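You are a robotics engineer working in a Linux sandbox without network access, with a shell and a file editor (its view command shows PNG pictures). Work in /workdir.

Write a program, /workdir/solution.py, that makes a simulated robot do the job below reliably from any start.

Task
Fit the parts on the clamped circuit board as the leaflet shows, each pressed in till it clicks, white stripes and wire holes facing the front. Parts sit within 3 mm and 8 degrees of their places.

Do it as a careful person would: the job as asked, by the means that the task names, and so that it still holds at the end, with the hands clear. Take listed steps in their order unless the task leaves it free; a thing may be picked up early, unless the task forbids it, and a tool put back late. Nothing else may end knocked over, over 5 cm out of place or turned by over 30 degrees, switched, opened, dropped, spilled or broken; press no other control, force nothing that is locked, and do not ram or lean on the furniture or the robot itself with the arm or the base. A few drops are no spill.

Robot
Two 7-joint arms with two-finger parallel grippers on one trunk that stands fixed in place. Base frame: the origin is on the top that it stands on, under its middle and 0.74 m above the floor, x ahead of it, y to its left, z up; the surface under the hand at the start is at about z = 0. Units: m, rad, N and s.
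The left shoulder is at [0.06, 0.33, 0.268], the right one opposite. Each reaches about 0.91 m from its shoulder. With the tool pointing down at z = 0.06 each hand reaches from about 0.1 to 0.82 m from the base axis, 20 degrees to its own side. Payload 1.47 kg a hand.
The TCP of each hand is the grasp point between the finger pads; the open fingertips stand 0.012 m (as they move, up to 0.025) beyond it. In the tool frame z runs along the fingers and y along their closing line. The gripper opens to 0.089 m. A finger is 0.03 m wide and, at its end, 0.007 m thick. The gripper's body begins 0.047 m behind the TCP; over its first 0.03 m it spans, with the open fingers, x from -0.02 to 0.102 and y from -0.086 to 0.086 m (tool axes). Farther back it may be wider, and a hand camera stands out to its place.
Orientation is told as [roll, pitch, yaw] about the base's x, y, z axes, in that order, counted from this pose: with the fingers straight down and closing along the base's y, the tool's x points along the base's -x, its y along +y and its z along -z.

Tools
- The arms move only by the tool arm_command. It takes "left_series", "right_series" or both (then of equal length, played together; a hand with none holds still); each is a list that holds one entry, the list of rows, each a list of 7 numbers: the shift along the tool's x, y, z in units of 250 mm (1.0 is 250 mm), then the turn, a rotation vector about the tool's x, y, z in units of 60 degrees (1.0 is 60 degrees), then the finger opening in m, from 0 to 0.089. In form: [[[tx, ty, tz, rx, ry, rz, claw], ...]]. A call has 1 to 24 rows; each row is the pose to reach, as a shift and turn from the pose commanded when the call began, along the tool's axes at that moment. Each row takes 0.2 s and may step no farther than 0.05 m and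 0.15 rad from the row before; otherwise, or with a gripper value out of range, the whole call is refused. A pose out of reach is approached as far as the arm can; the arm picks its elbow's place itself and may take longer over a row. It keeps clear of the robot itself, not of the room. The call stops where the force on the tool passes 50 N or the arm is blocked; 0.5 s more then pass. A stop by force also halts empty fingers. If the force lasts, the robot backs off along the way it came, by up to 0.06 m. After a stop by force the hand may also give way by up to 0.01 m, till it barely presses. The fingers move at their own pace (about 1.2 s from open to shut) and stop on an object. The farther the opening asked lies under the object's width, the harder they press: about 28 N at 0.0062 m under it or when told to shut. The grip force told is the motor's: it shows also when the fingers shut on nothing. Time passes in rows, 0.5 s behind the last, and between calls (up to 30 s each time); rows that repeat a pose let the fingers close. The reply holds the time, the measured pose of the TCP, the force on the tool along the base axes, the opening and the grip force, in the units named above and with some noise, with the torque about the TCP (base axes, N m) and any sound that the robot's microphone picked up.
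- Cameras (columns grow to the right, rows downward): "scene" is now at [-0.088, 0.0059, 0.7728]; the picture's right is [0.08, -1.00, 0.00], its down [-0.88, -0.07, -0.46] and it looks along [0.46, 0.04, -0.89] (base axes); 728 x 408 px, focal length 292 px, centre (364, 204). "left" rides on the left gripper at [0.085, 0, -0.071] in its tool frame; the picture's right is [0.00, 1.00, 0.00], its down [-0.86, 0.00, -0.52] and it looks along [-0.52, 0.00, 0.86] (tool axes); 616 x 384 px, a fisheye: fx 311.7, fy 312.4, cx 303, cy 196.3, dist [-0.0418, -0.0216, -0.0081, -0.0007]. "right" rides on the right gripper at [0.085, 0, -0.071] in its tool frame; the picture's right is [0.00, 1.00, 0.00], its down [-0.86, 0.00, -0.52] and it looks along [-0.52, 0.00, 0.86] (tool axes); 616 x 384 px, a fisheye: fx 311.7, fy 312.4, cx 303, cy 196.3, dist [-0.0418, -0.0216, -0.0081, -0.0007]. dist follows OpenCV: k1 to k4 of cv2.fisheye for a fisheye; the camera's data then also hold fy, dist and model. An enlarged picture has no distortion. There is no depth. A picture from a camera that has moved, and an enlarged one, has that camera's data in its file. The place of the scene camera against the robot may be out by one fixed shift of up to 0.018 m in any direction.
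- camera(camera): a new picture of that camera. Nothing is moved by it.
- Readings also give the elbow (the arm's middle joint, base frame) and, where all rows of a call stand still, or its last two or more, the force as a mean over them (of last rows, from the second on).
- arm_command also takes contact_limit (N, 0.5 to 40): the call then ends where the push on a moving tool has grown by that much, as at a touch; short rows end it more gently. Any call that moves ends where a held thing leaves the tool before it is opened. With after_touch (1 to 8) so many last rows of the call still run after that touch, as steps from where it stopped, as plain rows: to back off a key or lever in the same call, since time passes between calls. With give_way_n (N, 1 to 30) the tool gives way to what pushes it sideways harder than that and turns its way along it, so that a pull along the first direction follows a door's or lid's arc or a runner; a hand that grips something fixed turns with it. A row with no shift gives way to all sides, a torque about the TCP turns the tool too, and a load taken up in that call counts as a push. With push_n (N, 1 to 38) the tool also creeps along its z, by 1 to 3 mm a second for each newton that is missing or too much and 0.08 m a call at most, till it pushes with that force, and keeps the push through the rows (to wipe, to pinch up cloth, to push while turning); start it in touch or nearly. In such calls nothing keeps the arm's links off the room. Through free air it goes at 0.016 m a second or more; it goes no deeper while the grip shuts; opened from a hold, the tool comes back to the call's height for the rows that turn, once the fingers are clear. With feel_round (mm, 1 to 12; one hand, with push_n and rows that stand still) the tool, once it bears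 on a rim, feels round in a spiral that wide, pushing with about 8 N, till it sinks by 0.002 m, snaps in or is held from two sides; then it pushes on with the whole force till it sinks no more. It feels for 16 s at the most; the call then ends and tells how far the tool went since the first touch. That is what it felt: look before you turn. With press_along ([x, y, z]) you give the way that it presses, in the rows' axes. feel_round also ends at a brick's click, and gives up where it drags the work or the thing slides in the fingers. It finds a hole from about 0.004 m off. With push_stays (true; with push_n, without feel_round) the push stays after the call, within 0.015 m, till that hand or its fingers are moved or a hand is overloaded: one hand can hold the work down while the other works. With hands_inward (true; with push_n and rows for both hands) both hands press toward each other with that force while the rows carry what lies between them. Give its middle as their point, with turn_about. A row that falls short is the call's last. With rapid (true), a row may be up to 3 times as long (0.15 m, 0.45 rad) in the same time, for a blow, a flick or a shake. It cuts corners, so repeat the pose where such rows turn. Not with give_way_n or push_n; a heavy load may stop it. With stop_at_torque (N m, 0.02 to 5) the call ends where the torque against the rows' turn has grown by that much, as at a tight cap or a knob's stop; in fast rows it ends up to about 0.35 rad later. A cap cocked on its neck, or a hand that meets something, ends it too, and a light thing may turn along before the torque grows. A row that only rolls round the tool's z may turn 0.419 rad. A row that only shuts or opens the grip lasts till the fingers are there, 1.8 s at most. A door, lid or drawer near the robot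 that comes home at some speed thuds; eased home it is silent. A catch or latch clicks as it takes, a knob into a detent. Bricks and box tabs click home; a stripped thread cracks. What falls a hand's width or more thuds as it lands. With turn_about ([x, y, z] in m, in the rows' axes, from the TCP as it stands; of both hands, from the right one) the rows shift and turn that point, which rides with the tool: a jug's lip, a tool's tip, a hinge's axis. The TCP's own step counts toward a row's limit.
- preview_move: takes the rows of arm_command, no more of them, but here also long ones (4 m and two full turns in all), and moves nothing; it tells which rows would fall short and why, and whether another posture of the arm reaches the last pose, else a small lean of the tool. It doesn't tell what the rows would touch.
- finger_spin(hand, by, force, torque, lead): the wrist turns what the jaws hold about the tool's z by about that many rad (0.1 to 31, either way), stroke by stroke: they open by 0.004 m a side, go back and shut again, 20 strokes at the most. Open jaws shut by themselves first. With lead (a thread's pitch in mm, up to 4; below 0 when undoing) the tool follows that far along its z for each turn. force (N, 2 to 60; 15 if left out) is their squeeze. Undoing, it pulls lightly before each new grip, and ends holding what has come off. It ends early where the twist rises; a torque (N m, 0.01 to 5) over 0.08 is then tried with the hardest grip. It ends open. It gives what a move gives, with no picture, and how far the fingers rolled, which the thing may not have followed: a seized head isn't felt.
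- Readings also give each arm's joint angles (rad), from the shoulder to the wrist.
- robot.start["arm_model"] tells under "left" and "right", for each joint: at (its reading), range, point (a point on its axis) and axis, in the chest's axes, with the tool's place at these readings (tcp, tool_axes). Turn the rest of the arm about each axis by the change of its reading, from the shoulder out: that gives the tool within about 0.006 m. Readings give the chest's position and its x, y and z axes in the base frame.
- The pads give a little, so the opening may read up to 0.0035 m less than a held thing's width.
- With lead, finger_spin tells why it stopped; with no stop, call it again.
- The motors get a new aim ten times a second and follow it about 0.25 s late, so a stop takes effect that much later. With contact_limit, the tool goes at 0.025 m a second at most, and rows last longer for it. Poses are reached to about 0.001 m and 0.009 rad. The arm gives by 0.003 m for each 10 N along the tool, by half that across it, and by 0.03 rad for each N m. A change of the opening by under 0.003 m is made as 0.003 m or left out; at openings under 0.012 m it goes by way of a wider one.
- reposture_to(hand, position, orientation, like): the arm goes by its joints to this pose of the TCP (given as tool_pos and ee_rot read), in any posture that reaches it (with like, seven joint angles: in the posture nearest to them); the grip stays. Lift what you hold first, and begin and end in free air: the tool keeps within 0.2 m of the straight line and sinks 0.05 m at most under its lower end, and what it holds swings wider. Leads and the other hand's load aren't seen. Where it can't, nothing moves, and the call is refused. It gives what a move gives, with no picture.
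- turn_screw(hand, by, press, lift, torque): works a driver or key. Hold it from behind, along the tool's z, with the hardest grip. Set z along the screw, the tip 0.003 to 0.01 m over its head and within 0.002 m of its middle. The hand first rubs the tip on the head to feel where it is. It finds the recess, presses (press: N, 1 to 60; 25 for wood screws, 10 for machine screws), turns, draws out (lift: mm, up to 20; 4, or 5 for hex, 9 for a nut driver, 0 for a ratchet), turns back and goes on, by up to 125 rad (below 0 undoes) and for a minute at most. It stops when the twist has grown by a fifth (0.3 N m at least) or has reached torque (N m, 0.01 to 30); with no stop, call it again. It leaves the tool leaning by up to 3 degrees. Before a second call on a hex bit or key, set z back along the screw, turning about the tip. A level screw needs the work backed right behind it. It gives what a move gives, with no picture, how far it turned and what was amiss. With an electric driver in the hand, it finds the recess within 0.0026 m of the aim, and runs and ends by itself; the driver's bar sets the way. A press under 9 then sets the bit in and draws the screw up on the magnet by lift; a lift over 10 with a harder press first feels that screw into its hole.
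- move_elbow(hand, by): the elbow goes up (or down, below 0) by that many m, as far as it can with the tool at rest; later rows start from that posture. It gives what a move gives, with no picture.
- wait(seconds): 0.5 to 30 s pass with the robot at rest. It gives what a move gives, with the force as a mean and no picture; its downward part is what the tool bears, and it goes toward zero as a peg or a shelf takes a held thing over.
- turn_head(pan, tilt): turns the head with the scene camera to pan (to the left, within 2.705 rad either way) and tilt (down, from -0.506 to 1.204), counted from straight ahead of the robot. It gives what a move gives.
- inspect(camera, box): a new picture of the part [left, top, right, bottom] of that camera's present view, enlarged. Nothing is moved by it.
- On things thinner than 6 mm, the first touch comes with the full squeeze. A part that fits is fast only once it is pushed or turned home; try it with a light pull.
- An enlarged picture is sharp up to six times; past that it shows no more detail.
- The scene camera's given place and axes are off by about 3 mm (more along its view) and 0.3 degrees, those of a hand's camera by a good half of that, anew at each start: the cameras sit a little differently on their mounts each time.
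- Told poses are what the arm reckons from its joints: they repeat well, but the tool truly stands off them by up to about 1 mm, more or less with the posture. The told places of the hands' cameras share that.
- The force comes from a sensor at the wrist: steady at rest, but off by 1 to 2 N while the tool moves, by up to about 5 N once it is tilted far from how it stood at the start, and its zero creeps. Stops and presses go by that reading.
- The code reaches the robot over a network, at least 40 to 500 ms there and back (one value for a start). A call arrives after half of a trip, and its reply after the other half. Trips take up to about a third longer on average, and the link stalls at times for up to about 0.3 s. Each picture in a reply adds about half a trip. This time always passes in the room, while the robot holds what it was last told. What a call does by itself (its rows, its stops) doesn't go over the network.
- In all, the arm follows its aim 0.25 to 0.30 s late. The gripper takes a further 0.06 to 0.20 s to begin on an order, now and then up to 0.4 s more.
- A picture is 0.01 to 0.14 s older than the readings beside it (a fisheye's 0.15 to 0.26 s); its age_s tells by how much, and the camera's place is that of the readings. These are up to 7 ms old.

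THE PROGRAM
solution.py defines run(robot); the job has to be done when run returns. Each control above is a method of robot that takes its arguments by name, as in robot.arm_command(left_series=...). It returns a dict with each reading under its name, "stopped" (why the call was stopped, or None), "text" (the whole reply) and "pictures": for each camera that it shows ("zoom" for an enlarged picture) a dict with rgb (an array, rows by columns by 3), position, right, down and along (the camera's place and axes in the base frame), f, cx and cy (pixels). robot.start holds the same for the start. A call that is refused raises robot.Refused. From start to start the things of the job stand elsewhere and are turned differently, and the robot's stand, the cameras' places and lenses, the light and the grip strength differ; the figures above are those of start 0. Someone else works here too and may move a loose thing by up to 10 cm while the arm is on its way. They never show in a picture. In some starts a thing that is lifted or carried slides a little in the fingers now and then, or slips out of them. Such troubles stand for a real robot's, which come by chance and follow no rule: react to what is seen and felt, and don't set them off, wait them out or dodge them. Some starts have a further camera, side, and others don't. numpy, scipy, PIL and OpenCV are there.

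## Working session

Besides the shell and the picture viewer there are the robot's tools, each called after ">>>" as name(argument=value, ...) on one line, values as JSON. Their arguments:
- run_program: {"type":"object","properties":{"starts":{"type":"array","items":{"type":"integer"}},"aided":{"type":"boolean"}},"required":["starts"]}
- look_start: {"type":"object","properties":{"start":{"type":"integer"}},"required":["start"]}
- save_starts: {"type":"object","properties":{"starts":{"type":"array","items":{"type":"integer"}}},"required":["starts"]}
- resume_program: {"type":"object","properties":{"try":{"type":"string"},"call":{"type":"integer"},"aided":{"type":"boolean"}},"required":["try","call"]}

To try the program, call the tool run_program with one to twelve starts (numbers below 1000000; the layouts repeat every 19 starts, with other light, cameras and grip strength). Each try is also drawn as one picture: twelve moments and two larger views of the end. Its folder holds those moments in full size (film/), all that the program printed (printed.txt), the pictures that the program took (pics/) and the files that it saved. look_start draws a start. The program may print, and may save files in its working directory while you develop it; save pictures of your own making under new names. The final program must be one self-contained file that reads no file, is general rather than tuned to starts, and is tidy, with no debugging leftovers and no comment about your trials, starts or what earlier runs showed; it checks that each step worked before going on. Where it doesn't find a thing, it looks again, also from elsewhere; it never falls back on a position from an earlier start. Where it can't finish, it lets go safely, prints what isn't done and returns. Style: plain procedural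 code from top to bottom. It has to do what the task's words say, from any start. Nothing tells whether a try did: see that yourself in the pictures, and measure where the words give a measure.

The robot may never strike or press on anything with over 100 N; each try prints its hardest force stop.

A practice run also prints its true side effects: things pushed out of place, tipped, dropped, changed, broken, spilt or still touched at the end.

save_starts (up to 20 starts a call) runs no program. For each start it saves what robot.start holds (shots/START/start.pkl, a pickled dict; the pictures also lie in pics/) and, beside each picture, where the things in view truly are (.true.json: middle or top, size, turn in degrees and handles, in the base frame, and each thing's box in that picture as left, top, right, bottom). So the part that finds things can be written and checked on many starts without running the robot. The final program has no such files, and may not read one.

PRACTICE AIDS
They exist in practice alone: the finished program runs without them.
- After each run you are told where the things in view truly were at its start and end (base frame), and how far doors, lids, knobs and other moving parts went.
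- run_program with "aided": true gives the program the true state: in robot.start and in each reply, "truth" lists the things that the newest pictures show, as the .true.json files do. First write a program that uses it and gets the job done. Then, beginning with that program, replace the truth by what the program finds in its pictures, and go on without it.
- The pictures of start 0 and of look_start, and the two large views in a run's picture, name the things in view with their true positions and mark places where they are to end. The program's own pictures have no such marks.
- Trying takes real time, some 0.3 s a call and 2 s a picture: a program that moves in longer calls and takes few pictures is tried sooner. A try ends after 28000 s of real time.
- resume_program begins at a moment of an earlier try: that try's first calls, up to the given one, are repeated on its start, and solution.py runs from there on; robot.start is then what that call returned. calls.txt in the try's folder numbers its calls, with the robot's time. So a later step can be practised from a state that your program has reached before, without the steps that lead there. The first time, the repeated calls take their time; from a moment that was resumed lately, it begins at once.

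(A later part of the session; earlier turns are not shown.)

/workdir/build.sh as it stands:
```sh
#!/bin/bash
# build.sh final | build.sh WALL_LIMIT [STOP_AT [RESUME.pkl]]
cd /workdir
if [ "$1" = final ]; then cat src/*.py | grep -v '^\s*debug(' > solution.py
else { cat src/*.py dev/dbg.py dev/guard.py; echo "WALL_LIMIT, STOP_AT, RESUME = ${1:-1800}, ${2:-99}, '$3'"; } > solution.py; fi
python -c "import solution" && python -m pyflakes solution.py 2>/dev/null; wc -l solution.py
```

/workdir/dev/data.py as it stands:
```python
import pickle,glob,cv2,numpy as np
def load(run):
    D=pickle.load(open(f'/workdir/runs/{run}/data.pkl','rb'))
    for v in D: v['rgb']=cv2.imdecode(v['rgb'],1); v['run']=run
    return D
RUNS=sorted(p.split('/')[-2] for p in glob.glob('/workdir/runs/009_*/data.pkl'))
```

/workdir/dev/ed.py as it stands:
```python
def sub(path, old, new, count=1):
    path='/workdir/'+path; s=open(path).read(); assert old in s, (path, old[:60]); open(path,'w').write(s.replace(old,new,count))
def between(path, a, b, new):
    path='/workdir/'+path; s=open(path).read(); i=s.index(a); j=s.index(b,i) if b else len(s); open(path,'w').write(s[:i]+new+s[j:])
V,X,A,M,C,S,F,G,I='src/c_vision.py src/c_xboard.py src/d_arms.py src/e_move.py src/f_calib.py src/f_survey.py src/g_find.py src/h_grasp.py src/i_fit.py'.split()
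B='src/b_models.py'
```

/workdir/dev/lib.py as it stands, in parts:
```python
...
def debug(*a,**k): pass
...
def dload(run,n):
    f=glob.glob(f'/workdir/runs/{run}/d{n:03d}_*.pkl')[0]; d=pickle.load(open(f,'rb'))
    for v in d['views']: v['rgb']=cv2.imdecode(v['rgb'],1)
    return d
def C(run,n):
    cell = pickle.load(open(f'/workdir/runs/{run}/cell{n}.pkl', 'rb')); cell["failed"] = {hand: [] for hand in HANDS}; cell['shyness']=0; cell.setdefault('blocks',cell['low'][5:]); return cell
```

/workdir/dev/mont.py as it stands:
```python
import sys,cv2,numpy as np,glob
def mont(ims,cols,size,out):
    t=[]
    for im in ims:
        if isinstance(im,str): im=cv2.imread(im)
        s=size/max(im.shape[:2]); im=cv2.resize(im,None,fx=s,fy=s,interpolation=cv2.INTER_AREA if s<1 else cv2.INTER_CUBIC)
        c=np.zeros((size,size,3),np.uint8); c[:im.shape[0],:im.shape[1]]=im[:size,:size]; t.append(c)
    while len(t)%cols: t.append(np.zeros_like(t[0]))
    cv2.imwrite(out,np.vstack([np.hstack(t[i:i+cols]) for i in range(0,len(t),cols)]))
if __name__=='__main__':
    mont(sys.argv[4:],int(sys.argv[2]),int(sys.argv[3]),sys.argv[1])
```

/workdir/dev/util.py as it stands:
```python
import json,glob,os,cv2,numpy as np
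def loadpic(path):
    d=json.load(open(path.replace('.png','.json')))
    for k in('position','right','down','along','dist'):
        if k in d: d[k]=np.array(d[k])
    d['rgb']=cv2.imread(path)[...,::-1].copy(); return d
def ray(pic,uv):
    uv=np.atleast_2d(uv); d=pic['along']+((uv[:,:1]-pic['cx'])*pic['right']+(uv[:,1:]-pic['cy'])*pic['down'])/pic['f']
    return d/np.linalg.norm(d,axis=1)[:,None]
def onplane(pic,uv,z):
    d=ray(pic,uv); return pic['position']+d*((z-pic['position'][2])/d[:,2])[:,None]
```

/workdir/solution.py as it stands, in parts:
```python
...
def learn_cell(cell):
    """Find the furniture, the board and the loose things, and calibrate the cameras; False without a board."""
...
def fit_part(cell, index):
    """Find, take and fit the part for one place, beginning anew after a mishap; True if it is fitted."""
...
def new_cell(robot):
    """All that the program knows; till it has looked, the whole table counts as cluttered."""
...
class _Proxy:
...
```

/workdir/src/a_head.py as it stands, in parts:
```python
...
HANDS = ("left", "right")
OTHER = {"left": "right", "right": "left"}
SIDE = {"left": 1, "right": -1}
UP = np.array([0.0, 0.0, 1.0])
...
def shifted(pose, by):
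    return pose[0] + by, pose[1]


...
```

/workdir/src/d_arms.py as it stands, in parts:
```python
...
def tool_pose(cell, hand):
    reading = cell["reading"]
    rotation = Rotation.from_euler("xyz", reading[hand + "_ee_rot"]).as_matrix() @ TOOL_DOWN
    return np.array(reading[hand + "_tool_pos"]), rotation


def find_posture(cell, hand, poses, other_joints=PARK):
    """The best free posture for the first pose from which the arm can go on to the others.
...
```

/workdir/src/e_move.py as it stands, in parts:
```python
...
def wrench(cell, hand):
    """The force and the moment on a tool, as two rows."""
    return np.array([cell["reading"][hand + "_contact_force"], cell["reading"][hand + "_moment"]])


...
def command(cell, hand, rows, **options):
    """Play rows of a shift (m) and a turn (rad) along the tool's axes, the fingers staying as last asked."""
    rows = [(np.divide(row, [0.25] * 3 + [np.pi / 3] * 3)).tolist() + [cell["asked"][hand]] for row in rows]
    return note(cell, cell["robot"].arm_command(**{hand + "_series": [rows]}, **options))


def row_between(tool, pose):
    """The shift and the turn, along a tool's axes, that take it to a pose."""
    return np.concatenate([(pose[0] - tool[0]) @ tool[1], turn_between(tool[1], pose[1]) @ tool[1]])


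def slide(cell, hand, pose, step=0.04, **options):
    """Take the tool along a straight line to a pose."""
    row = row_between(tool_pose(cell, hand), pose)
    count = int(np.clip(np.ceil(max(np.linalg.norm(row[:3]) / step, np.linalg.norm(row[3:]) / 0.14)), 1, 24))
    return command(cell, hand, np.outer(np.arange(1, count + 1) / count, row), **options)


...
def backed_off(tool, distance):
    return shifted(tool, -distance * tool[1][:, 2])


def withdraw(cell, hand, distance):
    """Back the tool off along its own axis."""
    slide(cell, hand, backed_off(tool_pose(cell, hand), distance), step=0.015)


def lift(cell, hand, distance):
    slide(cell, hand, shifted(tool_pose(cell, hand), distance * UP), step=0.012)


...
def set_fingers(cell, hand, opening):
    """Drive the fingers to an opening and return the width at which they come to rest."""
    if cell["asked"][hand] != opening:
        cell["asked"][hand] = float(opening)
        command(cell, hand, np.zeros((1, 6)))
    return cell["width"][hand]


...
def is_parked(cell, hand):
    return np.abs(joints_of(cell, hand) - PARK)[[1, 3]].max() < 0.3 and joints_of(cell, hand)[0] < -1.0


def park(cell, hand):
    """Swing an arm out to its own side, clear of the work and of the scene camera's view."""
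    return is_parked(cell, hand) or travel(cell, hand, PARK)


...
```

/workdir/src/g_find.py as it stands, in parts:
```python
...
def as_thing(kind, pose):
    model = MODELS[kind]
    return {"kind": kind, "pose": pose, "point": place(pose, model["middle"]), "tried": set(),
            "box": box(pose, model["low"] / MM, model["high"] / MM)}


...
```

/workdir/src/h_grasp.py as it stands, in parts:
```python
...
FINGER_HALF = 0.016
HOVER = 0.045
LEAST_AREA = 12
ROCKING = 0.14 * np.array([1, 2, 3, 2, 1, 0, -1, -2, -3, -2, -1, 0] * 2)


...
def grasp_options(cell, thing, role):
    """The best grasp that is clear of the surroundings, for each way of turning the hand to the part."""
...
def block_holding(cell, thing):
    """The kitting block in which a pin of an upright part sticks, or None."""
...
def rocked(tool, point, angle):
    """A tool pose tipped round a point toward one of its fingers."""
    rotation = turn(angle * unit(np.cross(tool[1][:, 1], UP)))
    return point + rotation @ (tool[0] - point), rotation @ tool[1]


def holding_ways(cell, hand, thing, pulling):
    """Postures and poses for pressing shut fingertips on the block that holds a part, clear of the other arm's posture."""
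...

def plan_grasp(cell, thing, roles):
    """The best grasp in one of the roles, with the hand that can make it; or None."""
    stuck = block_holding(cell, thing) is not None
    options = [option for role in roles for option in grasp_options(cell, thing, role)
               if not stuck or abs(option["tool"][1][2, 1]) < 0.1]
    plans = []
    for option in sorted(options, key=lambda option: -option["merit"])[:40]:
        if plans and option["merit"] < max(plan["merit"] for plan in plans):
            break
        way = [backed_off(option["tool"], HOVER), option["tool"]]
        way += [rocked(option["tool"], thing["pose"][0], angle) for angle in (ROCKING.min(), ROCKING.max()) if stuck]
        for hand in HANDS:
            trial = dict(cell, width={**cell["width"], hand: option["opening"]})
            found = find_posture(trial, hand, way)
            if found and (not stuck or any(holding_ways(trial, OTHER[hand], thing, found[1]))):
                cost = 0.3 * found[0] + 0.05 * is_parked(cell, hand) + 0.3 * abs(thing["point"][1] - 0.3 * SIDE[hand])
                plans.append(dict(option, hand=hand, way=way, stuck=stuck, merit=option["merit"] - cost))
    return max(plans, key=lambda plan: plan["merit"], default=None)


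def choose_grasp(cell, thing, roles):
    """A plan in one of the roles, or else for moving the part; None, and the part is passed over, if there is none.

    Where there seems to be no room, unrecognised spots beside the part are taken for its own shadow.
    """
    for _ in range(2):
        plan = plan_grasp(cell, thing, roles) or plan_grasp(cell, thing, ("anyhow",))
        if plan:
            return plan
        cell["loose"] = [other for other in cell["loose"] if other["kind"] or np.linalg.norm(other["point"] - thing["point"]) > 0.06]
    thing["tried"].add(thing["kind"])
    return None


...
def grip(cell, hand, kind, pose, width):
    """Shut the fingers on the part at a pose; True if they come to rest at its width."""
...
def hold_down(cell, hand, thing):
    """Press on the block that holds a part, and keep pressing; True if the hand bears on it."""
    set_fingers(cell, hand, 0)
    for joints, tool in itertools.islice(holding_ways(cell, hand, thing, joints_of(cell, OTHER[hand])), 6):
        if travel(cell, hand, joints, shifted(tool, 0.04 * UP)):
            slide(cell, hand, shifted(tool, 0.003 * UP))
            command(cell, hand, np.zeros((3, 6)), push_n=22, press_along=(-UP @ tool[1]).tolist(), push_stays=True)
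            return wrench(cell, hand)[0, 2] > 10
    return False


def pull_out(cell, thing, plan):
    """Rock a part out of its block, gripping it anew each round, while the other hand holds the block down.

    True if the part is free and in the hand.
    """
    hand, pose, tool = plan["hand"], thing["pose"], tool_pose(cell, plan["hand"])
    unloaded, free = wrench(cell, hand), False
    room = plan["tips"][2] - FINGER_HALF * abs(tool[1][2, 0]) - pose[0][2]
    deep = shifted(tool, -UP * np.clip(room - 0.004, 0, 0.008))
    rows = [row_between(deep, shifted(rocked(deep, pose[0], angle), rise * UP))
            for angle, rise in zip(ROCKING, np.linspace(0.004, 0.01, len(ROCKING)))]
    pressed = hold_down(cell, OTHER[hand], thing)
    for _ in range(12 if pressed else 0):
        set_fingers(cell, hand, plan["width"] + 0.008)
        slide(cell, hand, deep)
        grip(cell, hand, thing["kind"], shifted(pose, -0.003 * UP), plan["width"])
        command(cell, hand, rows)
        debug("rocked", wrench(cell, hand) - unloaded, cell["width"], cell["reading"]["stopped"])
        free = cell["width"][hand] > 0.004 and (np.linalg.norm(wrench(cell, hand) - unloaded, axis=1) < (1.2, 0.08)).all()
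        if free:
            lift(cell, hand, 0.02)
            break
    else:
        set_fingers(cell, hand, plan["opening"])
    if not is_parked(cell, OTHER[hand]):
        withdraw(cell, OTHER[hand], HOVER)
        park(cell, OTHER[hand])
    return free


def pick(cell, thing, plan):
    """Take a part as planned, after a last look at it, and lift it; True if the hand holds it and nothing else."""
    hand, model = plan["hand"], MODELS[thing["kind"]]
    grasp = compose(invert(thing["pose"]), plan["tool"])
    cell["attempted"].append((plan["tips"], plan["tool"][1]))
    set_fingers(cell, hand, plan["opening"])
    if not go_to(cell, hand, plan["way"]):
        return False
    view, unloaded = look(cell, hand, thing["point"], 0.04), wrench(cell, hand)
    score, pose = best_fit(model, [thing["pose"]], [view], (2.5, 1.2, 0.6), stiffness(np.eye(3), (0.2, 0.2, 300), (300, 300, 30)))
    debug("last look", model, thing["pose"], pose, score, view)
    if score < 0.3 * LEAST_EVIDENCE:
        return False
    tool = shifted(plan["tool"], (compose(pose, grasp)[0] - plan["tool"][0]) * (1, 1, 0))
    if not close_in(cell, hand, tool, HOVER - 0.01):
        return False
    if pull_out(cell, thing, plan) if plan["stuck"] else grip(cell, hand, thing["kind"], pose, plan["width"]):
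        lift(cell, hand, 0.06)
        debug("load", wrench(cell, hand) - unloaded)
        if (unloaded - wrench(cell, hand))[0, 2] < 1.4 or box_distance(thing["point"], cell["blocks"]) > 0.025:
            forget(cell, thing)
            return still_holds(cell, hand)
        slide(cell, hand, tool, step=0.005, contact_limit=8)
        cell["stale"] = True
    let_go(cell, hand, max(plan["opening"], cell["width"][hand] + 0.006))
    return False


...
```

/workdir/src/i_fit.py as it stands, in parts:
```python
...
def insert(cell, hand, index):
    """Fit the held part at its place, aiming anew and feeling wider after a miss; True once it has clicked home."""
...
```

>>> run_program(starts=[11,30,49], aided=true)

```text
start 11: the program ran to its end; ended at 118 s after 70 calls; force stops 0; side effects: none; picture: runs/043_start11/film.png
truly, at the start (base frame, m): mains terminal middle [0.134, 0.18, 0.007], turned -98.0 degrees; film capacitor middle [0.279, -0.37, 0.02], turned -43.0 degrees; ring choke middle [0.39, 0.0, 0.015], turned -4.0 degrees; dimming module middle [0.235, -0.078, 0.008], turned -35.0 degrees; bulk capacitor middle [0.461, 0.033, 0.011], turned -28.0 degrees; bulk capacitor middle [0.18, 0.075, 0.011], turned 138.0 degrees; power transformer middle [0.446, -0.588, 0.017], turned 72.0 degrees; transistor cooler middle [0.346, 0.013, 0.011], turned -73.0 degrees; output capacitor middle [0.399, -0.291, 0.016], turned 174.0 degrees; output capacitor middle [0.248, -0.31, 0.008], turned -118.0 degrees; output terminal middle [0.244, -0.187, 0.007], turned 24.0 degrees; leaflet middle [0.627, -0.091, 0.133], turned -87.0 degrees; left kitting block middle [0.37, 0.13, 0.006], turned -90.0 degrees; right kitting block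 middle [0.382, -0.444, 0.006], turned -88.0 degrees
truly, at the end (base frame, m): mains terminal middle [0.134, 0.18, 0.007], turned -98.0 degrees; film capacitor middle [0.28, -0.379, 0.019], turned -42.0 degrees; ring choke middle [0.39, 0.0, 0.015], turned -4.0 degrees; dimming module middle [0.235, -0.078, 0.008], turned -35.0 degrees; bulk capacitor middle [0.461, 0.033, 0.011], turned -28.0 degrees; bulk capacitor middle [0.18, 0.075, 0.011], turned 138.0 degrees; power transformer middle [0.446, -0.588, 0.017], turned 72.0 degrees; transistor cooler middle [0.346, 0.013, 0.011], turned -73.0 degrees; output capacitor middle [0.399, -0.291, 0.016], turned 174.0 degrees; output capacitor middle [0.248, -0.31, 0.008], turned -118.0 degrees; output terminal middle [0.244, -0.187, 0.007], turned 24.0 degrees; right kitting block middle [0.386, -0.45, 0.006], turned -87.0 degrees
mode 0 anyhow left [-0.265 -0.28  -0.923] pin in block [-94.515  69.987   2.585]
close True
held True [-5.1  4.3 22.1] 0.10125360200692307
  0 5 [-1.  2.  1.] [0.01 0.08 0.03] z 6.1 w 26.2 
  1 7.5 [ 1. -1. -0.] [-0.04 -0.07  0.05] z 8.1 w 26.2 
  2 10.0 [ 2. -0. -0.] [-0.08 -0.08  0.07] z 10.1 w 26.2 
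  3 12.5 [ 4. -2. -1.] [-0.11 -0.14  0.06] z 12.3 w 25.9 
  4 15.0 [ 4. -2. -3.] [-0.11 -0.12  0.05] z 13.5 w 25.9 
  5 17.5 [ 4. -2. -4.] [-0.08 -0.18  0.02] z 15.2 w 25.9 
  6 19.9 [0. 0. 0.] [ 0.    0.   -0.02] z 16.9 w 0.0 stopped in row 7 (left hand): the held thing left the tool; the commanded pose is now the 
[-0.2 -0.1  0. ]
now 48 [[-105.399   72.736    3.779]
 [ -92.47    60.519    6.526]]

start 30: the program ran to its end; ended at 160 s after 94 calls; force stops 0; side effects: none; picture: runs/043_start30/film.png
truly, at the start (base frame, m): mains terminal middle [0.134, 0.18, 0.007], turned -98.0 degrees; film capacitor middle [0.279, -0.37, 0.02], turned -43.0 degrees; ring choke middle [0.39, 0.0, 0.015], turned -4.0 degrees; dimming module middle [0.235, -0.078, 0.008], turned -35.0 degrees; bulk capacitor middle [0.461, 0.033, 0.011], turned -28.0 degrees; bulk capacitor middle [0.18, 0.075, 0.011], turned 138.0 degrees; power transformer middle [0.446, -0.588, 0.017], turned 72.0 degrees; transistor cooler middle [0.346, 0.013, 0.011], turned -73.0 degrees; output capacitor middle [0.399, -0.291, 0.016], turned 174.0 degrees; output capacitor middle [0.248, -0.31, 0.008], turned -118.0 degrees; output terminal middle [0.244, -0.187, 0.007], turned 24.0 degrees; right kitting block middle [0.382, -0.444, 0.006], turned -88.0 degrees; leaflet middle [0.627, -0.091, 0.133], turned -87.0 degrees; left kitting block middle [0.37, 0.13, 0.006], turned -90.0 degrees
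truly, at the end (base frame, m): mains terminal middle [0.134, 0.18, 0.007], turned -98.0 degrees; film capacitor middle [0.282, -0.356, 0.013], turned 180.0 degrees; ring choke middle [0.39, 0.0, 0.015], turned -4.0 degrees; dimming module middle [0.235, -0.078, 0.008], turned -35.0 degrees; bulk capacitor middle [0.461, 0.033, 0.011], turned -28.0 degrees; bulk capacitor middle [0.18, 0.075, 0.011], turned 138.0 degrees; power transformer middle [0.446, -0.588, 0.017], turned 72.0 degrees; transistor cooler middle [0.346, 0.013, 0.011], turned -73.0 degrees; output capacitor middle [0.399, -0.291, 0.016], turned 174.0 degrees; output capacitor middle [0.248, -0.31, 0.008], turned -118.0 degrees; output terminal middle [0.244, -0.187, 0.007], turned 24.0 degrees; right kitting block middle [0.383, -0.444, 0.006], turned -88.0 degrees
mode 1 anyhow left [-0.253 -0.294 -0.922] pin in block [-93.814  69.424   3.866]
close True
held True [-4.5  3.5 24.6] 0.10009390121238877
  0 5 [ 0. -1.  1.] [-0.12 -0.04  0.03] z 6.3 w 26.3 
  1 7.5 [ 2. -3.  2.] [-0.11 -0.08  0.01] z 9.0 w 26.3 
  2 10.0 [ 3. -1.  1.] [-0.09 -0.15  0.03] z 10.0 w 26.0 
  regrip 0.0263
  3 7.3 [ 3. -2. -7.] [-0.04 -0.19  0.06] z 4.3 w 26.0 
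  4 8.6 [ 3. -1. -3.] [-0.04 -0.1   0.03] z 7.5 w 26.0 
  5 11.1 [ 4. -1. -4.] [-0.07 -0.11  0.03] z 9.2 w 26.0 
  regrip 0.026
  6 7.3 [ 3. -6. -8.] [-0.11 -0.25  0.04] z 4.9 w 26.0 
  7 8.2 [ 4. -4. -7.] [-0.07 -0.18  0.03] z 6.7 w 26.0 
  8 9.5 [ 3. -4. -7.] [-0.07 -0.18  0.01] z 7.8 w 26.0 
  regrip 0.026
  9 7.3 [ 3. -5. -5.] [-0.16 -0.21  0.04] z 4.7 w 26.0 
  10 9.3 [  3.  -5. -12.] [-0.03 -0.18  0.02] z 6.6 w 26.0 
  11 8.6 [  4.  -4. -11.] [-0.02 -0.18  0.02] z 6.5 w 26.0 
  regrip 0.026
  12 7.3 [ -0.  -3. -12.] [ 0.02 -0.03 -0.01] z 7.1 w 26.0 
  13 6.5 [  1.  -3. -11.] [-0.05 -0.07  0.01] z 6.8 w 26.0 
  14 6.0 [ 3. -2. -9.] [-0.08 -0.2   0.06] z 7.1 w 26.0 
  regrip 0.0
[0.  0.1 0.5]
now 70 [[-96.535  82.132  -3.234]
 [-96.507  82.174  14.766]]

start 49: the program ran to its end; ended at 157 s after 93 calls; force stops 0; side effects: none; picture: runs/043_start49/film.png
truly, at the start (base frame, m): mains terminal middle [0.134, 0.18, 0.007], turned -98.0 degrees; film capacitor middle [0.279, -0.37, 0.02], turned -43.0 degrees; ring choke middle [0.39, 0.0, 0.015], turned -4.0 degrees; dimming module middle [0.235, -0.078, 0.008], turned -35.0 degrees; bulk capacitor middle [0.461, 0.033, 0.011], turned -28.0 degrees; bulk capacitor middle [0.18, 0.075, 0.011], turned 138.0 degrees; power transformer middle [0.446, -0.588, 0.017], turned 72.0 degrees; transistor cooler middle [0.346, 0.013, 0.011], turned -73.0 degrees; output capacitor middle [0.399, -0.291, 0.016], turned 174.0 degrees; output capacitor middle [0.248, -0.31, 0.008], turned -118.0 degrees; output terminal middle [0.244, -0.187, 0.007], turned 24.0 degrees; leaflet middle [0.627, -0.091, 0.133], turned -87.0 degrees; left kitting block middle [0.37, 0.13, 0.006], turned -90.0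 degrees; right kitting block middle [0.382, -0.444, 0.006], turned -88.0 degrees
truly, at the end (base frame, m): mains terminal middle [0.134, 0.18, 0.007], turned -98.0 degrees; film capacitor middle [0.267, -0.357, 0.013], turned 55.0 degrees; ring choke middle [0.39, 0.0, 0.015], turned -4.0 degrees; dimming module middle [0.235, -0.078, 0.008], turned -35.0 degrees; bulk capacitor middle [0.461, 0.033, 0.011], turned -28.0 degrees; bulk capacitor middle [0.18, 0.075, 0.011], turned 138.0 degrees; power transformer middle [0.446, -0.588, 0.017], turned 72.0 degrees; transistor cooler middle [0.346, 0.013, 0.011], turned -73.0 degrees; output capacitor middle [0.399, -0.291, 0.016], turned 174.0 degrees; output capacitor middle [0.248, -0.31, 0.008], turned -118.0 degrees; output terminal middle [0.244, -0.187, 0.007], turned 24.0 degrees; right kitting block middle [0.382, -0.444, 0.006], turned -88.0 degrees
mode 2 anyhow left [-0.257 -0.286 -0.923] pin in block [-94.25   70.392   3.234]
close True
held True [-6.5  5.4 34.7] 0.10153719899437941
  0 5 [-2. -0.  1.] [-0.02  0.02  0.03] z 5.8 w 26.4 
  1 7.5 [-0. -2.  1.] [-0.04 -0.08  0.04] z 8.6 w 26.4 
  2 10.0 [ 1. -3. -0.] [-0.09 -0.12  0.04] z 10.9 w 26.4 
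  regrip 0.0268
  3 9.7 [ 4. -1. -9.] [ 0.08 -0.17  0.06] z 4.8 w 26.0 
  4 12.2 [ 4. -0. -7.] [-0.01 -0.08  0.05] z 8.5 w 26.0 
  5 14.7 [ 4. -1. -8.] [ 0.   -0.09  0.02] z 10.8 w 26.0 
  regrip 0.0264
  6 9.7 [  2.  -4. -13.] [-0.03 -0.09  0.02] z 5.5 w 26.0 
  7 11.1 [  4.  -4. -14.] [-0.08 -0.11  0.03] z 7.0 w 26.0 
  8 12.3 [  4.  -4. -13.] [ 0.02 -0.17  0.03] z 9.0 w 26.0 
  regrip 0.026
  9 9.7 [ -0.  -5. -14.] [-0.03  0.03 -0.01] z 7.1 w 26.0 
  10 10.8 [  2.  -4. -14.] [ 0.03 -0.04  0.01] z 9.9 w 26.0 
  11 11.9 [  2.  -4. -11.] [-0.09 -0.13  0.03] z 13.6 w 26.0 
  regrip 0.026
  12 9.7 [  3. -11. -12.] [-0.22 -0.08 -0.02] z 4.6 w 26.0 
  13 11.5 [  3.  -8. -12.] [-0.11 -0.11 -0.01] z 5.4 w 26.0 
  14 13.4 [ 0.  0. -0.] [-0.02  0.03  0.  ] z 14.3 w 26.0 
FREE
[-0.2 -0.4 -0.1]
now 71 [[-105.995   86.248   -1.83 ]
 [-106.103   86.344   16.17 ]]
```

```bash
cd /workdir && export OMP_NUM_THREADS=1 OPENBLAS_NUM_THREADS=1 && python - <<'E'
import sys; sys.path.insert(0,'dev')
from ed import *
sub(G,'''ROCKING = 0.14 * np.array([1, 2, 3, 2, 1, 0, -1, -2, -3, -2, -1, 0] * 2)
''','''ROCKINGS = [0.14 * np.array([1, 2, 3, 2, 1, 0, -1, -2, -3, -2, -1, 0] * 2),
            *(side * 0.115 * np.array([1, 2, 3, 4, 3, 2, 1, 0] * 3) for side in (1, -1))]
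''')
between(G,'def plan_grasp(','def choose_grasp(','''def plan_grasp(cell, thing, roles):
    """The best grasp in one of the roles, with the hand that can make it; or None.

    A part that sticks in a block is taken across its width, with room to rock it to both sides or at least to one.
    """
    stuck = block_holding(cell, thing) is not None
    options = [option for role in roles for option in grasp_options(cell, thing, role)]
    if stuck:
        options = [dict(option, rocking=rocking, merit=option["merit"] + 100 * option["width"] + np.ptp(rocking))
                   for option in options if abs(option["tool"][1][2, 1]) < 0.1 for rocking in ROCKINGS]
    plans = []
    for option in sorted(options, key=lambda option: -option["merit"])[:120 if stuck else 40]:
        if plans and option["merit"] < max(plan["merit"] for plan in plans):
            break
        way = [backed_off(option["tool"], HOVER), option["tool"]]
        if stuck:
            way += [rocked(option["tool"], thing["pose"][0], end(option["rocking"])) for end in (min, max)]
        for hand in HANDS:
            trial = dict(cell, width={**cell["width"], hand: option["opening"]})
            found = find_posture(trial, hand, way)
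            if found and (not stuck or any(holding_ways(trial, OTHER[hand], thing, found[1]))):
                cost = 0.3 * found[0] + 0.05 * is_parked(cell, hand) + 0.3 * abs(thing["point"][1] - 0.3 * SIDE[hand])
                plans.append(dict(option, hand=hand, way=way, merit=option["merit"] - cost))
    return max(plans, key=lambda plan: plan["merit"], default=None)


''')
between(G,'def pull_out(','def pick(','''def pull_out(cell, thing, plan):
    """Rock a part out of its block, gripping it anew each round, while the other hand holds the block down.

    True if the part is free and in the hand.
    """
    hand, pose, tool = plan["hand"], thing["pose"], tool_pose(cell, plan["hand"])
    unloaded, free = wrench(cell, hand), False
    room = plan["tips"][2] - FINGER_HALF * abs(tool[1][2, 0]) - pose[0][2]
    deep = shifted(tool, -UP * np.clip(room - 0.004, 0, 0.008))
    rows = [row_between(deep, shifted(rocked(deep, pose[0], angle), rise * UP))
            for angle, rise in zip(plan["rocking"], np.linspace(0.005, 0.012, len(plan["rocking"])))]
    pressed = hold_down(cell, OTHER[hand], thing)
    for _ in range(12 if pressed else 0):
        set_fingers(cell, hand, plan["width"] + 0.008)
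        if slide(cell, hand, deep, step=0.005, contact_limit=12)["stopped"]:
            break
        if not grip(cell, hand, thing["kind"], shifted(pose, -0.003 * UP), plan["width"]):
            break
        command(cell, hand, rows)
        debug("rocked", wrench(cell, hand) - unloaded, cell["width"], cell["reading"]["stopped"])
        free = cell["width"][hand] > 0.004 and (np.linalg.norm(wrench(cell, hand) - unloaded, axis=1) < (1.2, 0.08)).all()
        if free:
            lift(cell, hand, 0.02)
            break
    if not free:
        set_fingers(cell, hand, plan["opening"])
    if not is_parked(cell, OTHER[hand]):
        withdraw(cell, OTHER[hand], HOVER)
        park(cell, OTHER[hand])
    return free


''')
sub(G,'if plan["stuck"] else','if "rocking" in plan else')
sub(G,'push_n=22,','push_n=30,')
E
cd dev; cat > t5.py <<'E'
from lib import *
cell=C('033_start68',3); d=dload('037_start11',2); cell['attempted']=[]
thing=as_thing('film capacitor',d['pose']); cell['loose']=[t for t in cell['loose'] if np.linalg.norm(t['point']-thing['point'])>0.03]+[thing]
for k in range(5):
    t=time.time(); p=choose_grasp(cell,thing,('top','foot')); print(round(time.time()-t,1),p['role'],p['hand'],p['width'],p['tool'][1][:,2],p['tool'][1][:,0],p['rocking'][:4],p['merit']); cell['attempted'].append((p['tips'],p['tool'][1]))
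cell=C('038_start64',10); d=[dload('038_start64',n) for n in range(68,73) if glob.glob(f'/workdir/runs/038_start64/d{n:03d}_examine.pkl')][-1]
thing=as_thing('bulk capacitor',d['pose']); cell['loose']=[t for t in cell['loose'] if np.linalg.norm(t['point']-thing['point'])>0.03]+[thing]
for k in range(3):
    t=time.time(); p=choose_grasp(cell,thing,('top','foot')); print(round(time.time()-t,1),p['role'],p['hand'],p['width'],p['tool'][1][:,2],p['tool'][1][:,0],p['rocking'][:4],p['merit']); cell['attempted'].append((p['tips'],p['tool'][1]))
E
python t5.py
```

```text
27.7 anyhow left 0.026000000000000006 [-0.264 -0.281 -0.923] [-0.633 -0.672  0.385] [-0.115 -0.23  -0.345 -0.46 ] 4.869902309796643
20.0 anyhow left 0.026000000000000013 [-0.264 -0.281 -0.923] [ 0.633  0.672 -0.385] [0.115 0.23  0.345 0.46 ] 4.816038865808902
41.1 anyhow left 0.026000000000000006 [-0.486 -0.516 -0.705] [-0.484 -0.513  0.709] [-0.115 -0.23  -0.345 -0.46 ] 4.4360796847298705
32.8 anyhow left 0.026000000000000006 [-0.264 -0.281 -0.923] [-0.633 -0.672  0.385] [-0.115 -0.23  -0.345 -0.46 ] 4.267688278098843
25.7 anyhow left 0.026000000000000013 [-0.264 -0.281 -0.923] [ 0.633  0.672 -0.385] [0.115 0.23  0.345 0.46 ] 4.213582210540041
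19.1 top left 0.021964992311231564 [ 0.006  0.    -1.   ] [0.213 0.977 0.001] [0.14 0.28 0.42 0.28] 6.6824698122204325
17.8 top left 0.021964856276146465 [ 0.006  0.    -1.   ] [0.673 0.74  0.004] [0.14 0.28 0.42 0.28] 6.673233814365025
16.2 top left 0.021901518511953356 [ 0.006  0.    -1.   ] [0.458 0.889 0.003] [0.14 0.28 0.42 0.28] 6.671551289059004
```

```bash
cd /workdir && cat > dev/exp6.py <<'E'

def run(robot):
    n = int(os.getcwd().split('start')[-1]) % 19
    robot = _Proxy(robot, 2000)
    cell = new_cell(robot); learn_cell(cell)
    for index in {11: [3], 7: [9, 10]}[n]:
        debug("=====", index, cell)
        print(index, fit_part(cell, index))
    for h in HANDS: park(cell, h)
E
./build.sh 1500 && cat dev/exp6.py >> solution.py && python -c "import solution"
```

```text
2131 solution.py
```

>>> run_program(starts=[11,68,87,26], aided=true)

```text
start 11: the program ran to its end; ended at 305 s after 158 calls; force stops 0; side effects: none; picture: runs/044_start11/film.png
truly, at the start (base frame, m): mains terminal middle [0.134, 0.18, 0.007], turned -98.0 degrees; film capacitor middle [0.279, -0.37, 0.02], turned -43.0 degrees; ring choke middle [0.39, 0.0, 0.015], turned -4.0 degrees; dimming module middle [0.235, -0.078, 0.008], turned -35.0 degrees; bulk capacitor middle [0.461, 0.033, 0.011], turned -28.0 degrees; bulk capacitor middle [0.18, 0.075, 0.011], turned 138.0 degrees; power transformer middle [0.446, -0.588, 0.017], turned 72.0 degrees; transistor cooler middle [0.346, 0.013, 0.011], turned -73.0 degrees; output capacitor middle [0.399, -0.291, 0.016], turned 174.0 degrees; output capacitor middle [0.248, -0.31, 0.008], turned -118.0 degrees; output terminal middle [0.244, -0.187, 0.007], turned 24.0 degrees;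 leaflet middle [0.627, -0.091, 0.133], turned -87.0 degrees; left kitting block middle [0.37, 0.13, 0.006], turned -90.0 degrees; right kitting block middle [0.382, -0.444, 0.006], turned -88.0 degrees
truly, at the end (base frame, m): mains terminal middle [0.134, 0.18, 0.007], turned -98.0 degrees; film capacitor middle [0.408, -0.058, 0.031], turned -90.0 degrees; ring choke middle [0.39, 0.0, 0.015], turned -4.0 degrees; dimming module middle [0.235, -0.078, 0.008], turned -35.0 degrees; bulk capacitor middle [0.461, 0.033, 0.011], turned -28.0 degrees; bulk capacitor middle [0.18, 0.075, 0.011], turned 138.0 degrees; power transformer middle [0.446, -0.588, 0.017], turned 72.0 degrees; transistor cooler middle [0.346, 0.013, 0.011], turned -73.0 degrees; output capacitor middle [0.399, -0.291, 0.016], turned 174.0 degrees; output capacitor middle [0.248, -0.31, 0.008], turned -118.0 degrees; output terminal middle [0.244, -0.187, 0.007], turned 24.0 degrees; right kitting block middle [0.383, -0.443, 0.006], turned -89.0 degrees
3 True

start 68: the program ran to its end; ended at 481 s after 223 calls; force stops 2, the hardest at 50 N; side effects: none; picture: runs/044_start68/film.png
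truly, at the start (base frame, m): mains terminal middle [0.134, 0.18, 0.007], turned -98.0 degrees; film capacitor middle [0.279, -0.37, 0.02], turned -43.0 degrees; ring choke middle [0.39, 0.0, 0.015], turned -4.0 degrees; dimming module middle [0.235, -0.078, 0.008], turned -35.0 degrees; bulk capacitor middle [0.461, 0.033, 0.011], turned -28.0 degrees; bulk capacitor middle [0.18, 0.075, 0.011], turned 138.0 degrees; power transformer middle [0.446, -0.588, 0.017], turned 72.0 degrees; transistor cooler middle [0.346, 0.013, 0.011], turned -73.0 degrees; output capacitor middle [0.399, -0.292, 0.016], turned 174.0 degrees; output capacitor middle [0.248, -0.31, 0.008], turned -118.0 degrees; output terminal middle [0.244, -0.187, 0.007], turned 23.0 degrees; leaflet middle [0.627, -0.091, 0.133], turned -87.0 degrees; right kitting block middle [0.382, -0.444, 0.006], turned -88.0 degrees; left kitting block middle [0.37, 0.13, 0.006], turned -90.0 degrees; board carton middle [0.71, -0.65, 0.06], turned -86.0 degrees
truly, at the end (base frame, m): mains terminal middle [0.134, 0.18, 0.007], turned -98.0 degrees; film capacitor middle [0.408, -0.058, 0.031], turned -90.0 degrees; ring choke middle [0.39, 0.0, 0.015], turned -4.0 degrees; dimming module middle [0.235, -0.078, 0.008], turned -35.0 degrees; bulk capacitor middle [0.461, 0.033, 0.011], turned -28.0 degrees; bulk capacitor middle [0.18, 0.075, 0.011], turned 138.0 degrees; power transformer middle [0.446, -0.588, 0.017], turned 72.0 degrees; transistor cooler middle [0.346, 0.013, 0.011], turned -73.0 degrees; output capacitor middle [0.399, -0.292, 0.016], turned 174.0 degrees; output capacitor middle [0.248, -0.31, 0.008], turned -118.0 degrees; output terminal middle [0.244, -0.187, 0.007], turned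 23.0 degrees; right kitting block middle [0.381, -0.449, 0.006], turned -90.0 degrees
3 True

start 87: the program ran to its end; ended at 278 s after 138 calls; force stops 0; side effects: none; picture: runs/044_start87/film.png
truly, at the start (base frame, m): mains terminal middle [0.134, 0.18, 0.007], turned -98.0 degrees; film capacitor middle [0.279, -0.37, 0.02], turned -43.0 degrees; ring choke middle [0.39, 0.0, 0.015], turned -4.0 degrees; dimming module middle [0.235, -0.078, 0.008], turned -35.0 degrees; bulk capacitor middle [0.461, 0.033, 0.011], turned -28.0 degrees; bulk capacitor middle [0.18, 0.075, 0.011], turned 138.0 degrees; power transformer middle [0.446, -0.588, 0.017], turned 72.0 degrees; transistor cooler middle [0.346, 0.013, 0.011], turned -73.0 degrees; output capacitor middle [0.399, -0.292, 0.016], turned 174.0 degrees; output capacitor middle [0.248, -0.31, 0.008], turned -118.0 degrees; output terminal middle [0.244, -0.187, 0.007], turned 23.0 degrees; leaflet middle [0.627, -0.091, 0.133], turned -87.0 degrees; right kitting block middle [0.382, -0.444, 0.006], turned -88.0 degrees; left kitting block middle [0.37, 0.13, 0.006], turned -90.0 degrees; board carton middle [0.71, -0.65, 0.06], turned -86.0 degrees
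truly, at the end (base frame, m): mains terminal middle [0.134, 0.18, 0.007], turned -98.0 degrees; film capacitor middle [0.408, -0.058, 0.031], turned -90.0 degrees; ring choke middle [0.39, 0.0, 0.015], turned -4.0 degrees; dimming module middle [0.235, -0.078, 0.008], turned -35.0 degrees; bulk capacitor middle [0.461, 0.033, 0.011], turned -28.0 degrees; bulk capacitor middle [0.18, 0.075, 0.011], turned 138.0 degrees; power transformer middle [0.446, -0.588, 0.017], turned 72.0 degrees; transistor cooler middle [0.346, 0.013, 0.011], turned -73.0 degrees; output capacitor middle [0.399, -0.292, 0.016], turned 174.0 degrees; output capacitor middle [0.248, -0.31, 0.008], turned -118.0 degrees; output terminal middle [0.244, -0.187, 0.007], turned 23.0 degrees; right kitting block middle [0.382, -0.444, 0.006], turned -88.0 degrees
3 True

start 26: the program ran to its end; ended at 281 s after 159 calls; force stops 0; side effects: none; picture: runs/044_start26/film.png
truly, at the start (base frame, m): mains terminal middle [0.515, 0.052, 0.007], turned 114.0 degrees; film capacitor middle [0.239, -0.099, 0.006], turned 158.0 degrees; ring choke middle [0.154, 0.255, 0.009], turned -69.0 degrees; dimming module middle [0.164, -0.227, 0.008], turned 146.0 degrees; bulk capacitor middle [0.225, 0.302, 0.011], turned 45.0 degrees; bulk capacitor middle [0.461, 0.231, 0.027], turned -44.0 degrees; power transformer middle [0.627, -0.297, 0.017], turned 38.0 degrees; transistor cooler middle [0.532, 0.253, 0.008], turned 90.0 degrees; output capacitor middle [0.212, -0.189, 0.008], turned -75.0 degrees; output capacitor middle [0.306, -0.221, 0.008], turned 57.0 degrees; output terminal middle [0.49, -0.402, 0.007], turned 84.0 degrees; right kitting block middle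 [0.359, -0.326, 0.006], turned -89.0 degrees; left kitting block middle [0.37, 0.23, 0.006], turned -90.0 degrees; leaflet middle [0.656, -0.018, 0.133], turned -87.0 degrees
truly, at the end (base frame, m): mains terminal middle [0.515, 0.052, 0.007], turned 114.0 degrees; film capacitor middle [0.239, -0.099, 0.006], turned 158.0 degrees; ring choke middle [0.154, 0.255, 0.009], turned -69.0 degrees; dimming module middle [0.164, -0.227, 0.008], turned 146.0 degrees; bulk capacitor middle [0.41, -0.047, 0.039], turned -90.0 degrees; bulk capacitor middle [0.352, -0.048, 0.039], turned -90.0 degrees; power transformer middle [0.627, -0.297, 0.017], turned 38.0 degrees; transistor cooler middle [0.532, 0.253, 0.008], turned 90.0 degrees; output capacitor middle [0.212, -0.189, 0.008], turned -75.0 degrees; output capacitor middle [0.306, -0.221, 0.008], turned 57.0 degrees; output terminal middle [0.49, -0.402, 0.007], turned 84.0 degrees
9 True
10 True
```

```bash
cd /workdir && for r in 044_start11 044_start68 044_start87 044_start26; do echo == $r; grep -A1 "rocked" runs/$r/log.txt | grep -v '^--' | paste - - | tr -s ' \t' ' ' | cut -c1-150; done; grep -n -B3 -A2 "passed its limit" runs/044_start68/trace.txt | cut -c1-250; python dev/story.py '044*' all | cut -c1-250
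```

```text
== 044_start11
54 rocked [[ 2.8 -3.2 -1. ] [-0.14 -0.2 0.04]] {'left': 0.0259, 'right': 0.0} None
58 rocked [[ 4.4 -7.6 -4.7 ] [-0.28 -0.21 0.02]] {'left': 0.0259, 'right': 0.0} None
62 rocked [[ 5.8 -7.7 -11.6 ] [ -0.13 -0.18 -0.01]] {'left': 0.0259, 'right': 0.0} None
66 rocked [[ 3.5 -7.3 -10.3 ] [ -0.26 -0.14 -0.01]] {'left': 0.0259, 'right': 0.0} None
70 rocked [[ 4.5 -8.9 -13.4 ] [ -0.25 -0.15 -0.02]] {'left': 0.0259, 'right': 0.0} None
74 rocked [[-0.4 -0.3 -1.1 ] [ 0.04 -0.03 0. ]] {'left': 0.0259, 'right': 0.0} None
== 044_start68
55 rocked [[-6.1 18.5 13.7 ] [ 0.35 0.21 -0.03]] {'left': 0.0, 'right': 0.0} None
103 rocked [[ 1.4 0. -1.6 ] [ 0.34 -0.25 -0.12]] {'left': 0.0, 'right': 0.0143} stopped in row 5 (right hand): the force on the tool passed its limit 
107 rocked [[-0.7 -0.5 0.1 ] [ 0.09 -0.12 -0.06]] {'left': 0.0, 'right': 0.012} stopped in row 5 (right hand): the force on the tool passed its limit 
== 044_start87
54 rocked [[ 5. -2.4 -0.8 ] [-0.15 -0.27 0.04]] {'left': 0.026, 'right': 0.0} None
58 rocked [[ 5.4 -10.4 -9.6 ] [ -0.25 -0.24 -0.02]] {'left': 0.026, 'right': 0.0} None
62 rocked [[ 4.7 -9.3 -11.8 ] [ -0.28 -0.19 -0.03]] {'left': 0.0264, 'right': 0.0} None
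66 rocked [[ 4.6 -8.6 -11.4 ] [ -0.27 -0.21 -0.02]] {'left': 0.026, 'right': 0.0} None
70 rocked [[-0.2 0.1 -1.1 ] [-0.06 0. 0.01]] {'left': 0.0264, 'right': 0.0} None
== 044_start26
110 rocked [[ 0.6 2.2 -2. ] [-0.04 -0.14 0.12]] {'left': 0.0216, 'right': 0.0} None
114 rocked [[ 2.8 2.4 -6.4 ] [-0.06 -0.24 0.14]] {'left': 0.0216, 'right': 0.0} None
118 rocked [[ 2.5 8.8 -3.4 ] [ 0.17 -0.05 -0.06]] {'left': 0.022, 'right': 0.0} None
122 rocked [[-0.3 -0.4 -0.8 ] [ 0.06 -0.02 0.01]] {'left': 0.0216, 'right': 0.0} None
100-100 w244 t252.9 arm_command r1x[0.0, 0.0, 0.0, 0.0, 0.0, 0.0, 20.0] | r p[280.9, -370.3, 48.2] F[0.2, -0.5, 0.8] w19.5 g0.1 
101-101 w245 t254.0 arm_command r1x[-0.0, -0.0, 0.3, 0.0, 0.0, 0.0, 20.0] contact_limit=12 | r p[280.9, -370.3, 47.4] F[0.0, -0.6, 0.8] w19.5 g0.1 
102-102 w246 t255.5 arm_command r1x[0.0, 0.0, 0.0, 0.0, 0.0, 0.0, 0.0] | r p[280.8, -370.5, 47.5] F[-0.4, -1.9, 0.6] w12.0 g27.9 
103:103 w248 t257.2 arm_command r24x[-4.7, 0.1, -11.0, 0.0, 0.0, 0.0, 0.0] | r p[289.7, -363.3, 48.7] F[1.6, -0.3, -0.8] w14.3 g27.8 STOP stopped in row 5 (right hand): the force on the tool passed its limit at 50 N (the readings are from after the
104-104 w249 t259.1 arm_command r1x[0.0, 0.0, 0.0, 0.0, 0.0, 0.0, 20.0] | r p[289.1, -363.6, 48.9] F[0.1, -0.8, 1.1] w20.0 g0.2 
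105-105 w250 t260.6 arm_command r3x[0.3, 9.6, 4.7, 17.4, -1.5, -8.0, 20.0] contact_limit=12 | r p[281.0, -370.6, 48.1] F[-0.1, -0.6, 0.8] w20.0 g0.0 
106-106 w251 t262.1 arm_command r1x[0.0, 0.0, 0.0, 0.0, 0.0, 0.0, 0.0] | r p[281.2, -370.8, 48.2] F[0.4, -0.8, 0.7] w12.0 g28.3 
107:107 w255 t265.3 arm_command r24x[-4.7, 0.1, -11.0, 0.0, 0.0, 0.0, 0.0] | r p[289.0, -362.9, 48.5] F[-0.5, -0.8, 0.9] w12.0 g27.9 STOP stopped in row 5 (right hand): the force on the tool passed its limit at 50 N (the readings are from after the
108-108 w256 t266.8 arm_command r1x[0.0, 0.0, 0.0, 0.0, 0.0, 0.0, 20.0] | r p[289.1, -362.7, 48.5] F[0.2, -0.3, 1.4] w20.0 g0.1 
109-109 w257 t268.3 arm_command r3x[0.9, 10.3, 4.2, 16.9, -0.5, -7.8, 20.0] contact_limit=12 | r p[281.0, -369.6, 48.6] F[0.4, -0.5, 0.8] w20.0 g0.0 
## 11
   3:film@32 E59 NOPLAN rocked rocked rocked rocked rocked rocked E59 anyR put E61 fooR i58 i42 d0.6 h0 CLICK
## 26
   9:bulk@30 E103 fooR i86 i77 d-2.0 h0 CLICK
   10:bulk@88 E68 NOPLAN rocked rocked rocked rocked i76 i78 d-2.1 h0 CLICK
## 68
   3:film@32 E61 NOPLAN rocked E62 NOPLAN E65 NOPLAN rocked rocked badgrip E100 anyR put E94 anyR put E97 fooR i72 i57 i59 d-3.0 h0 CLICK
## 87
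   3:film@32 E61 NOPLAN rocked rocked rocked rocked rocked put E94 fooR i70 i67 d-0.9 h0 CLICK
```

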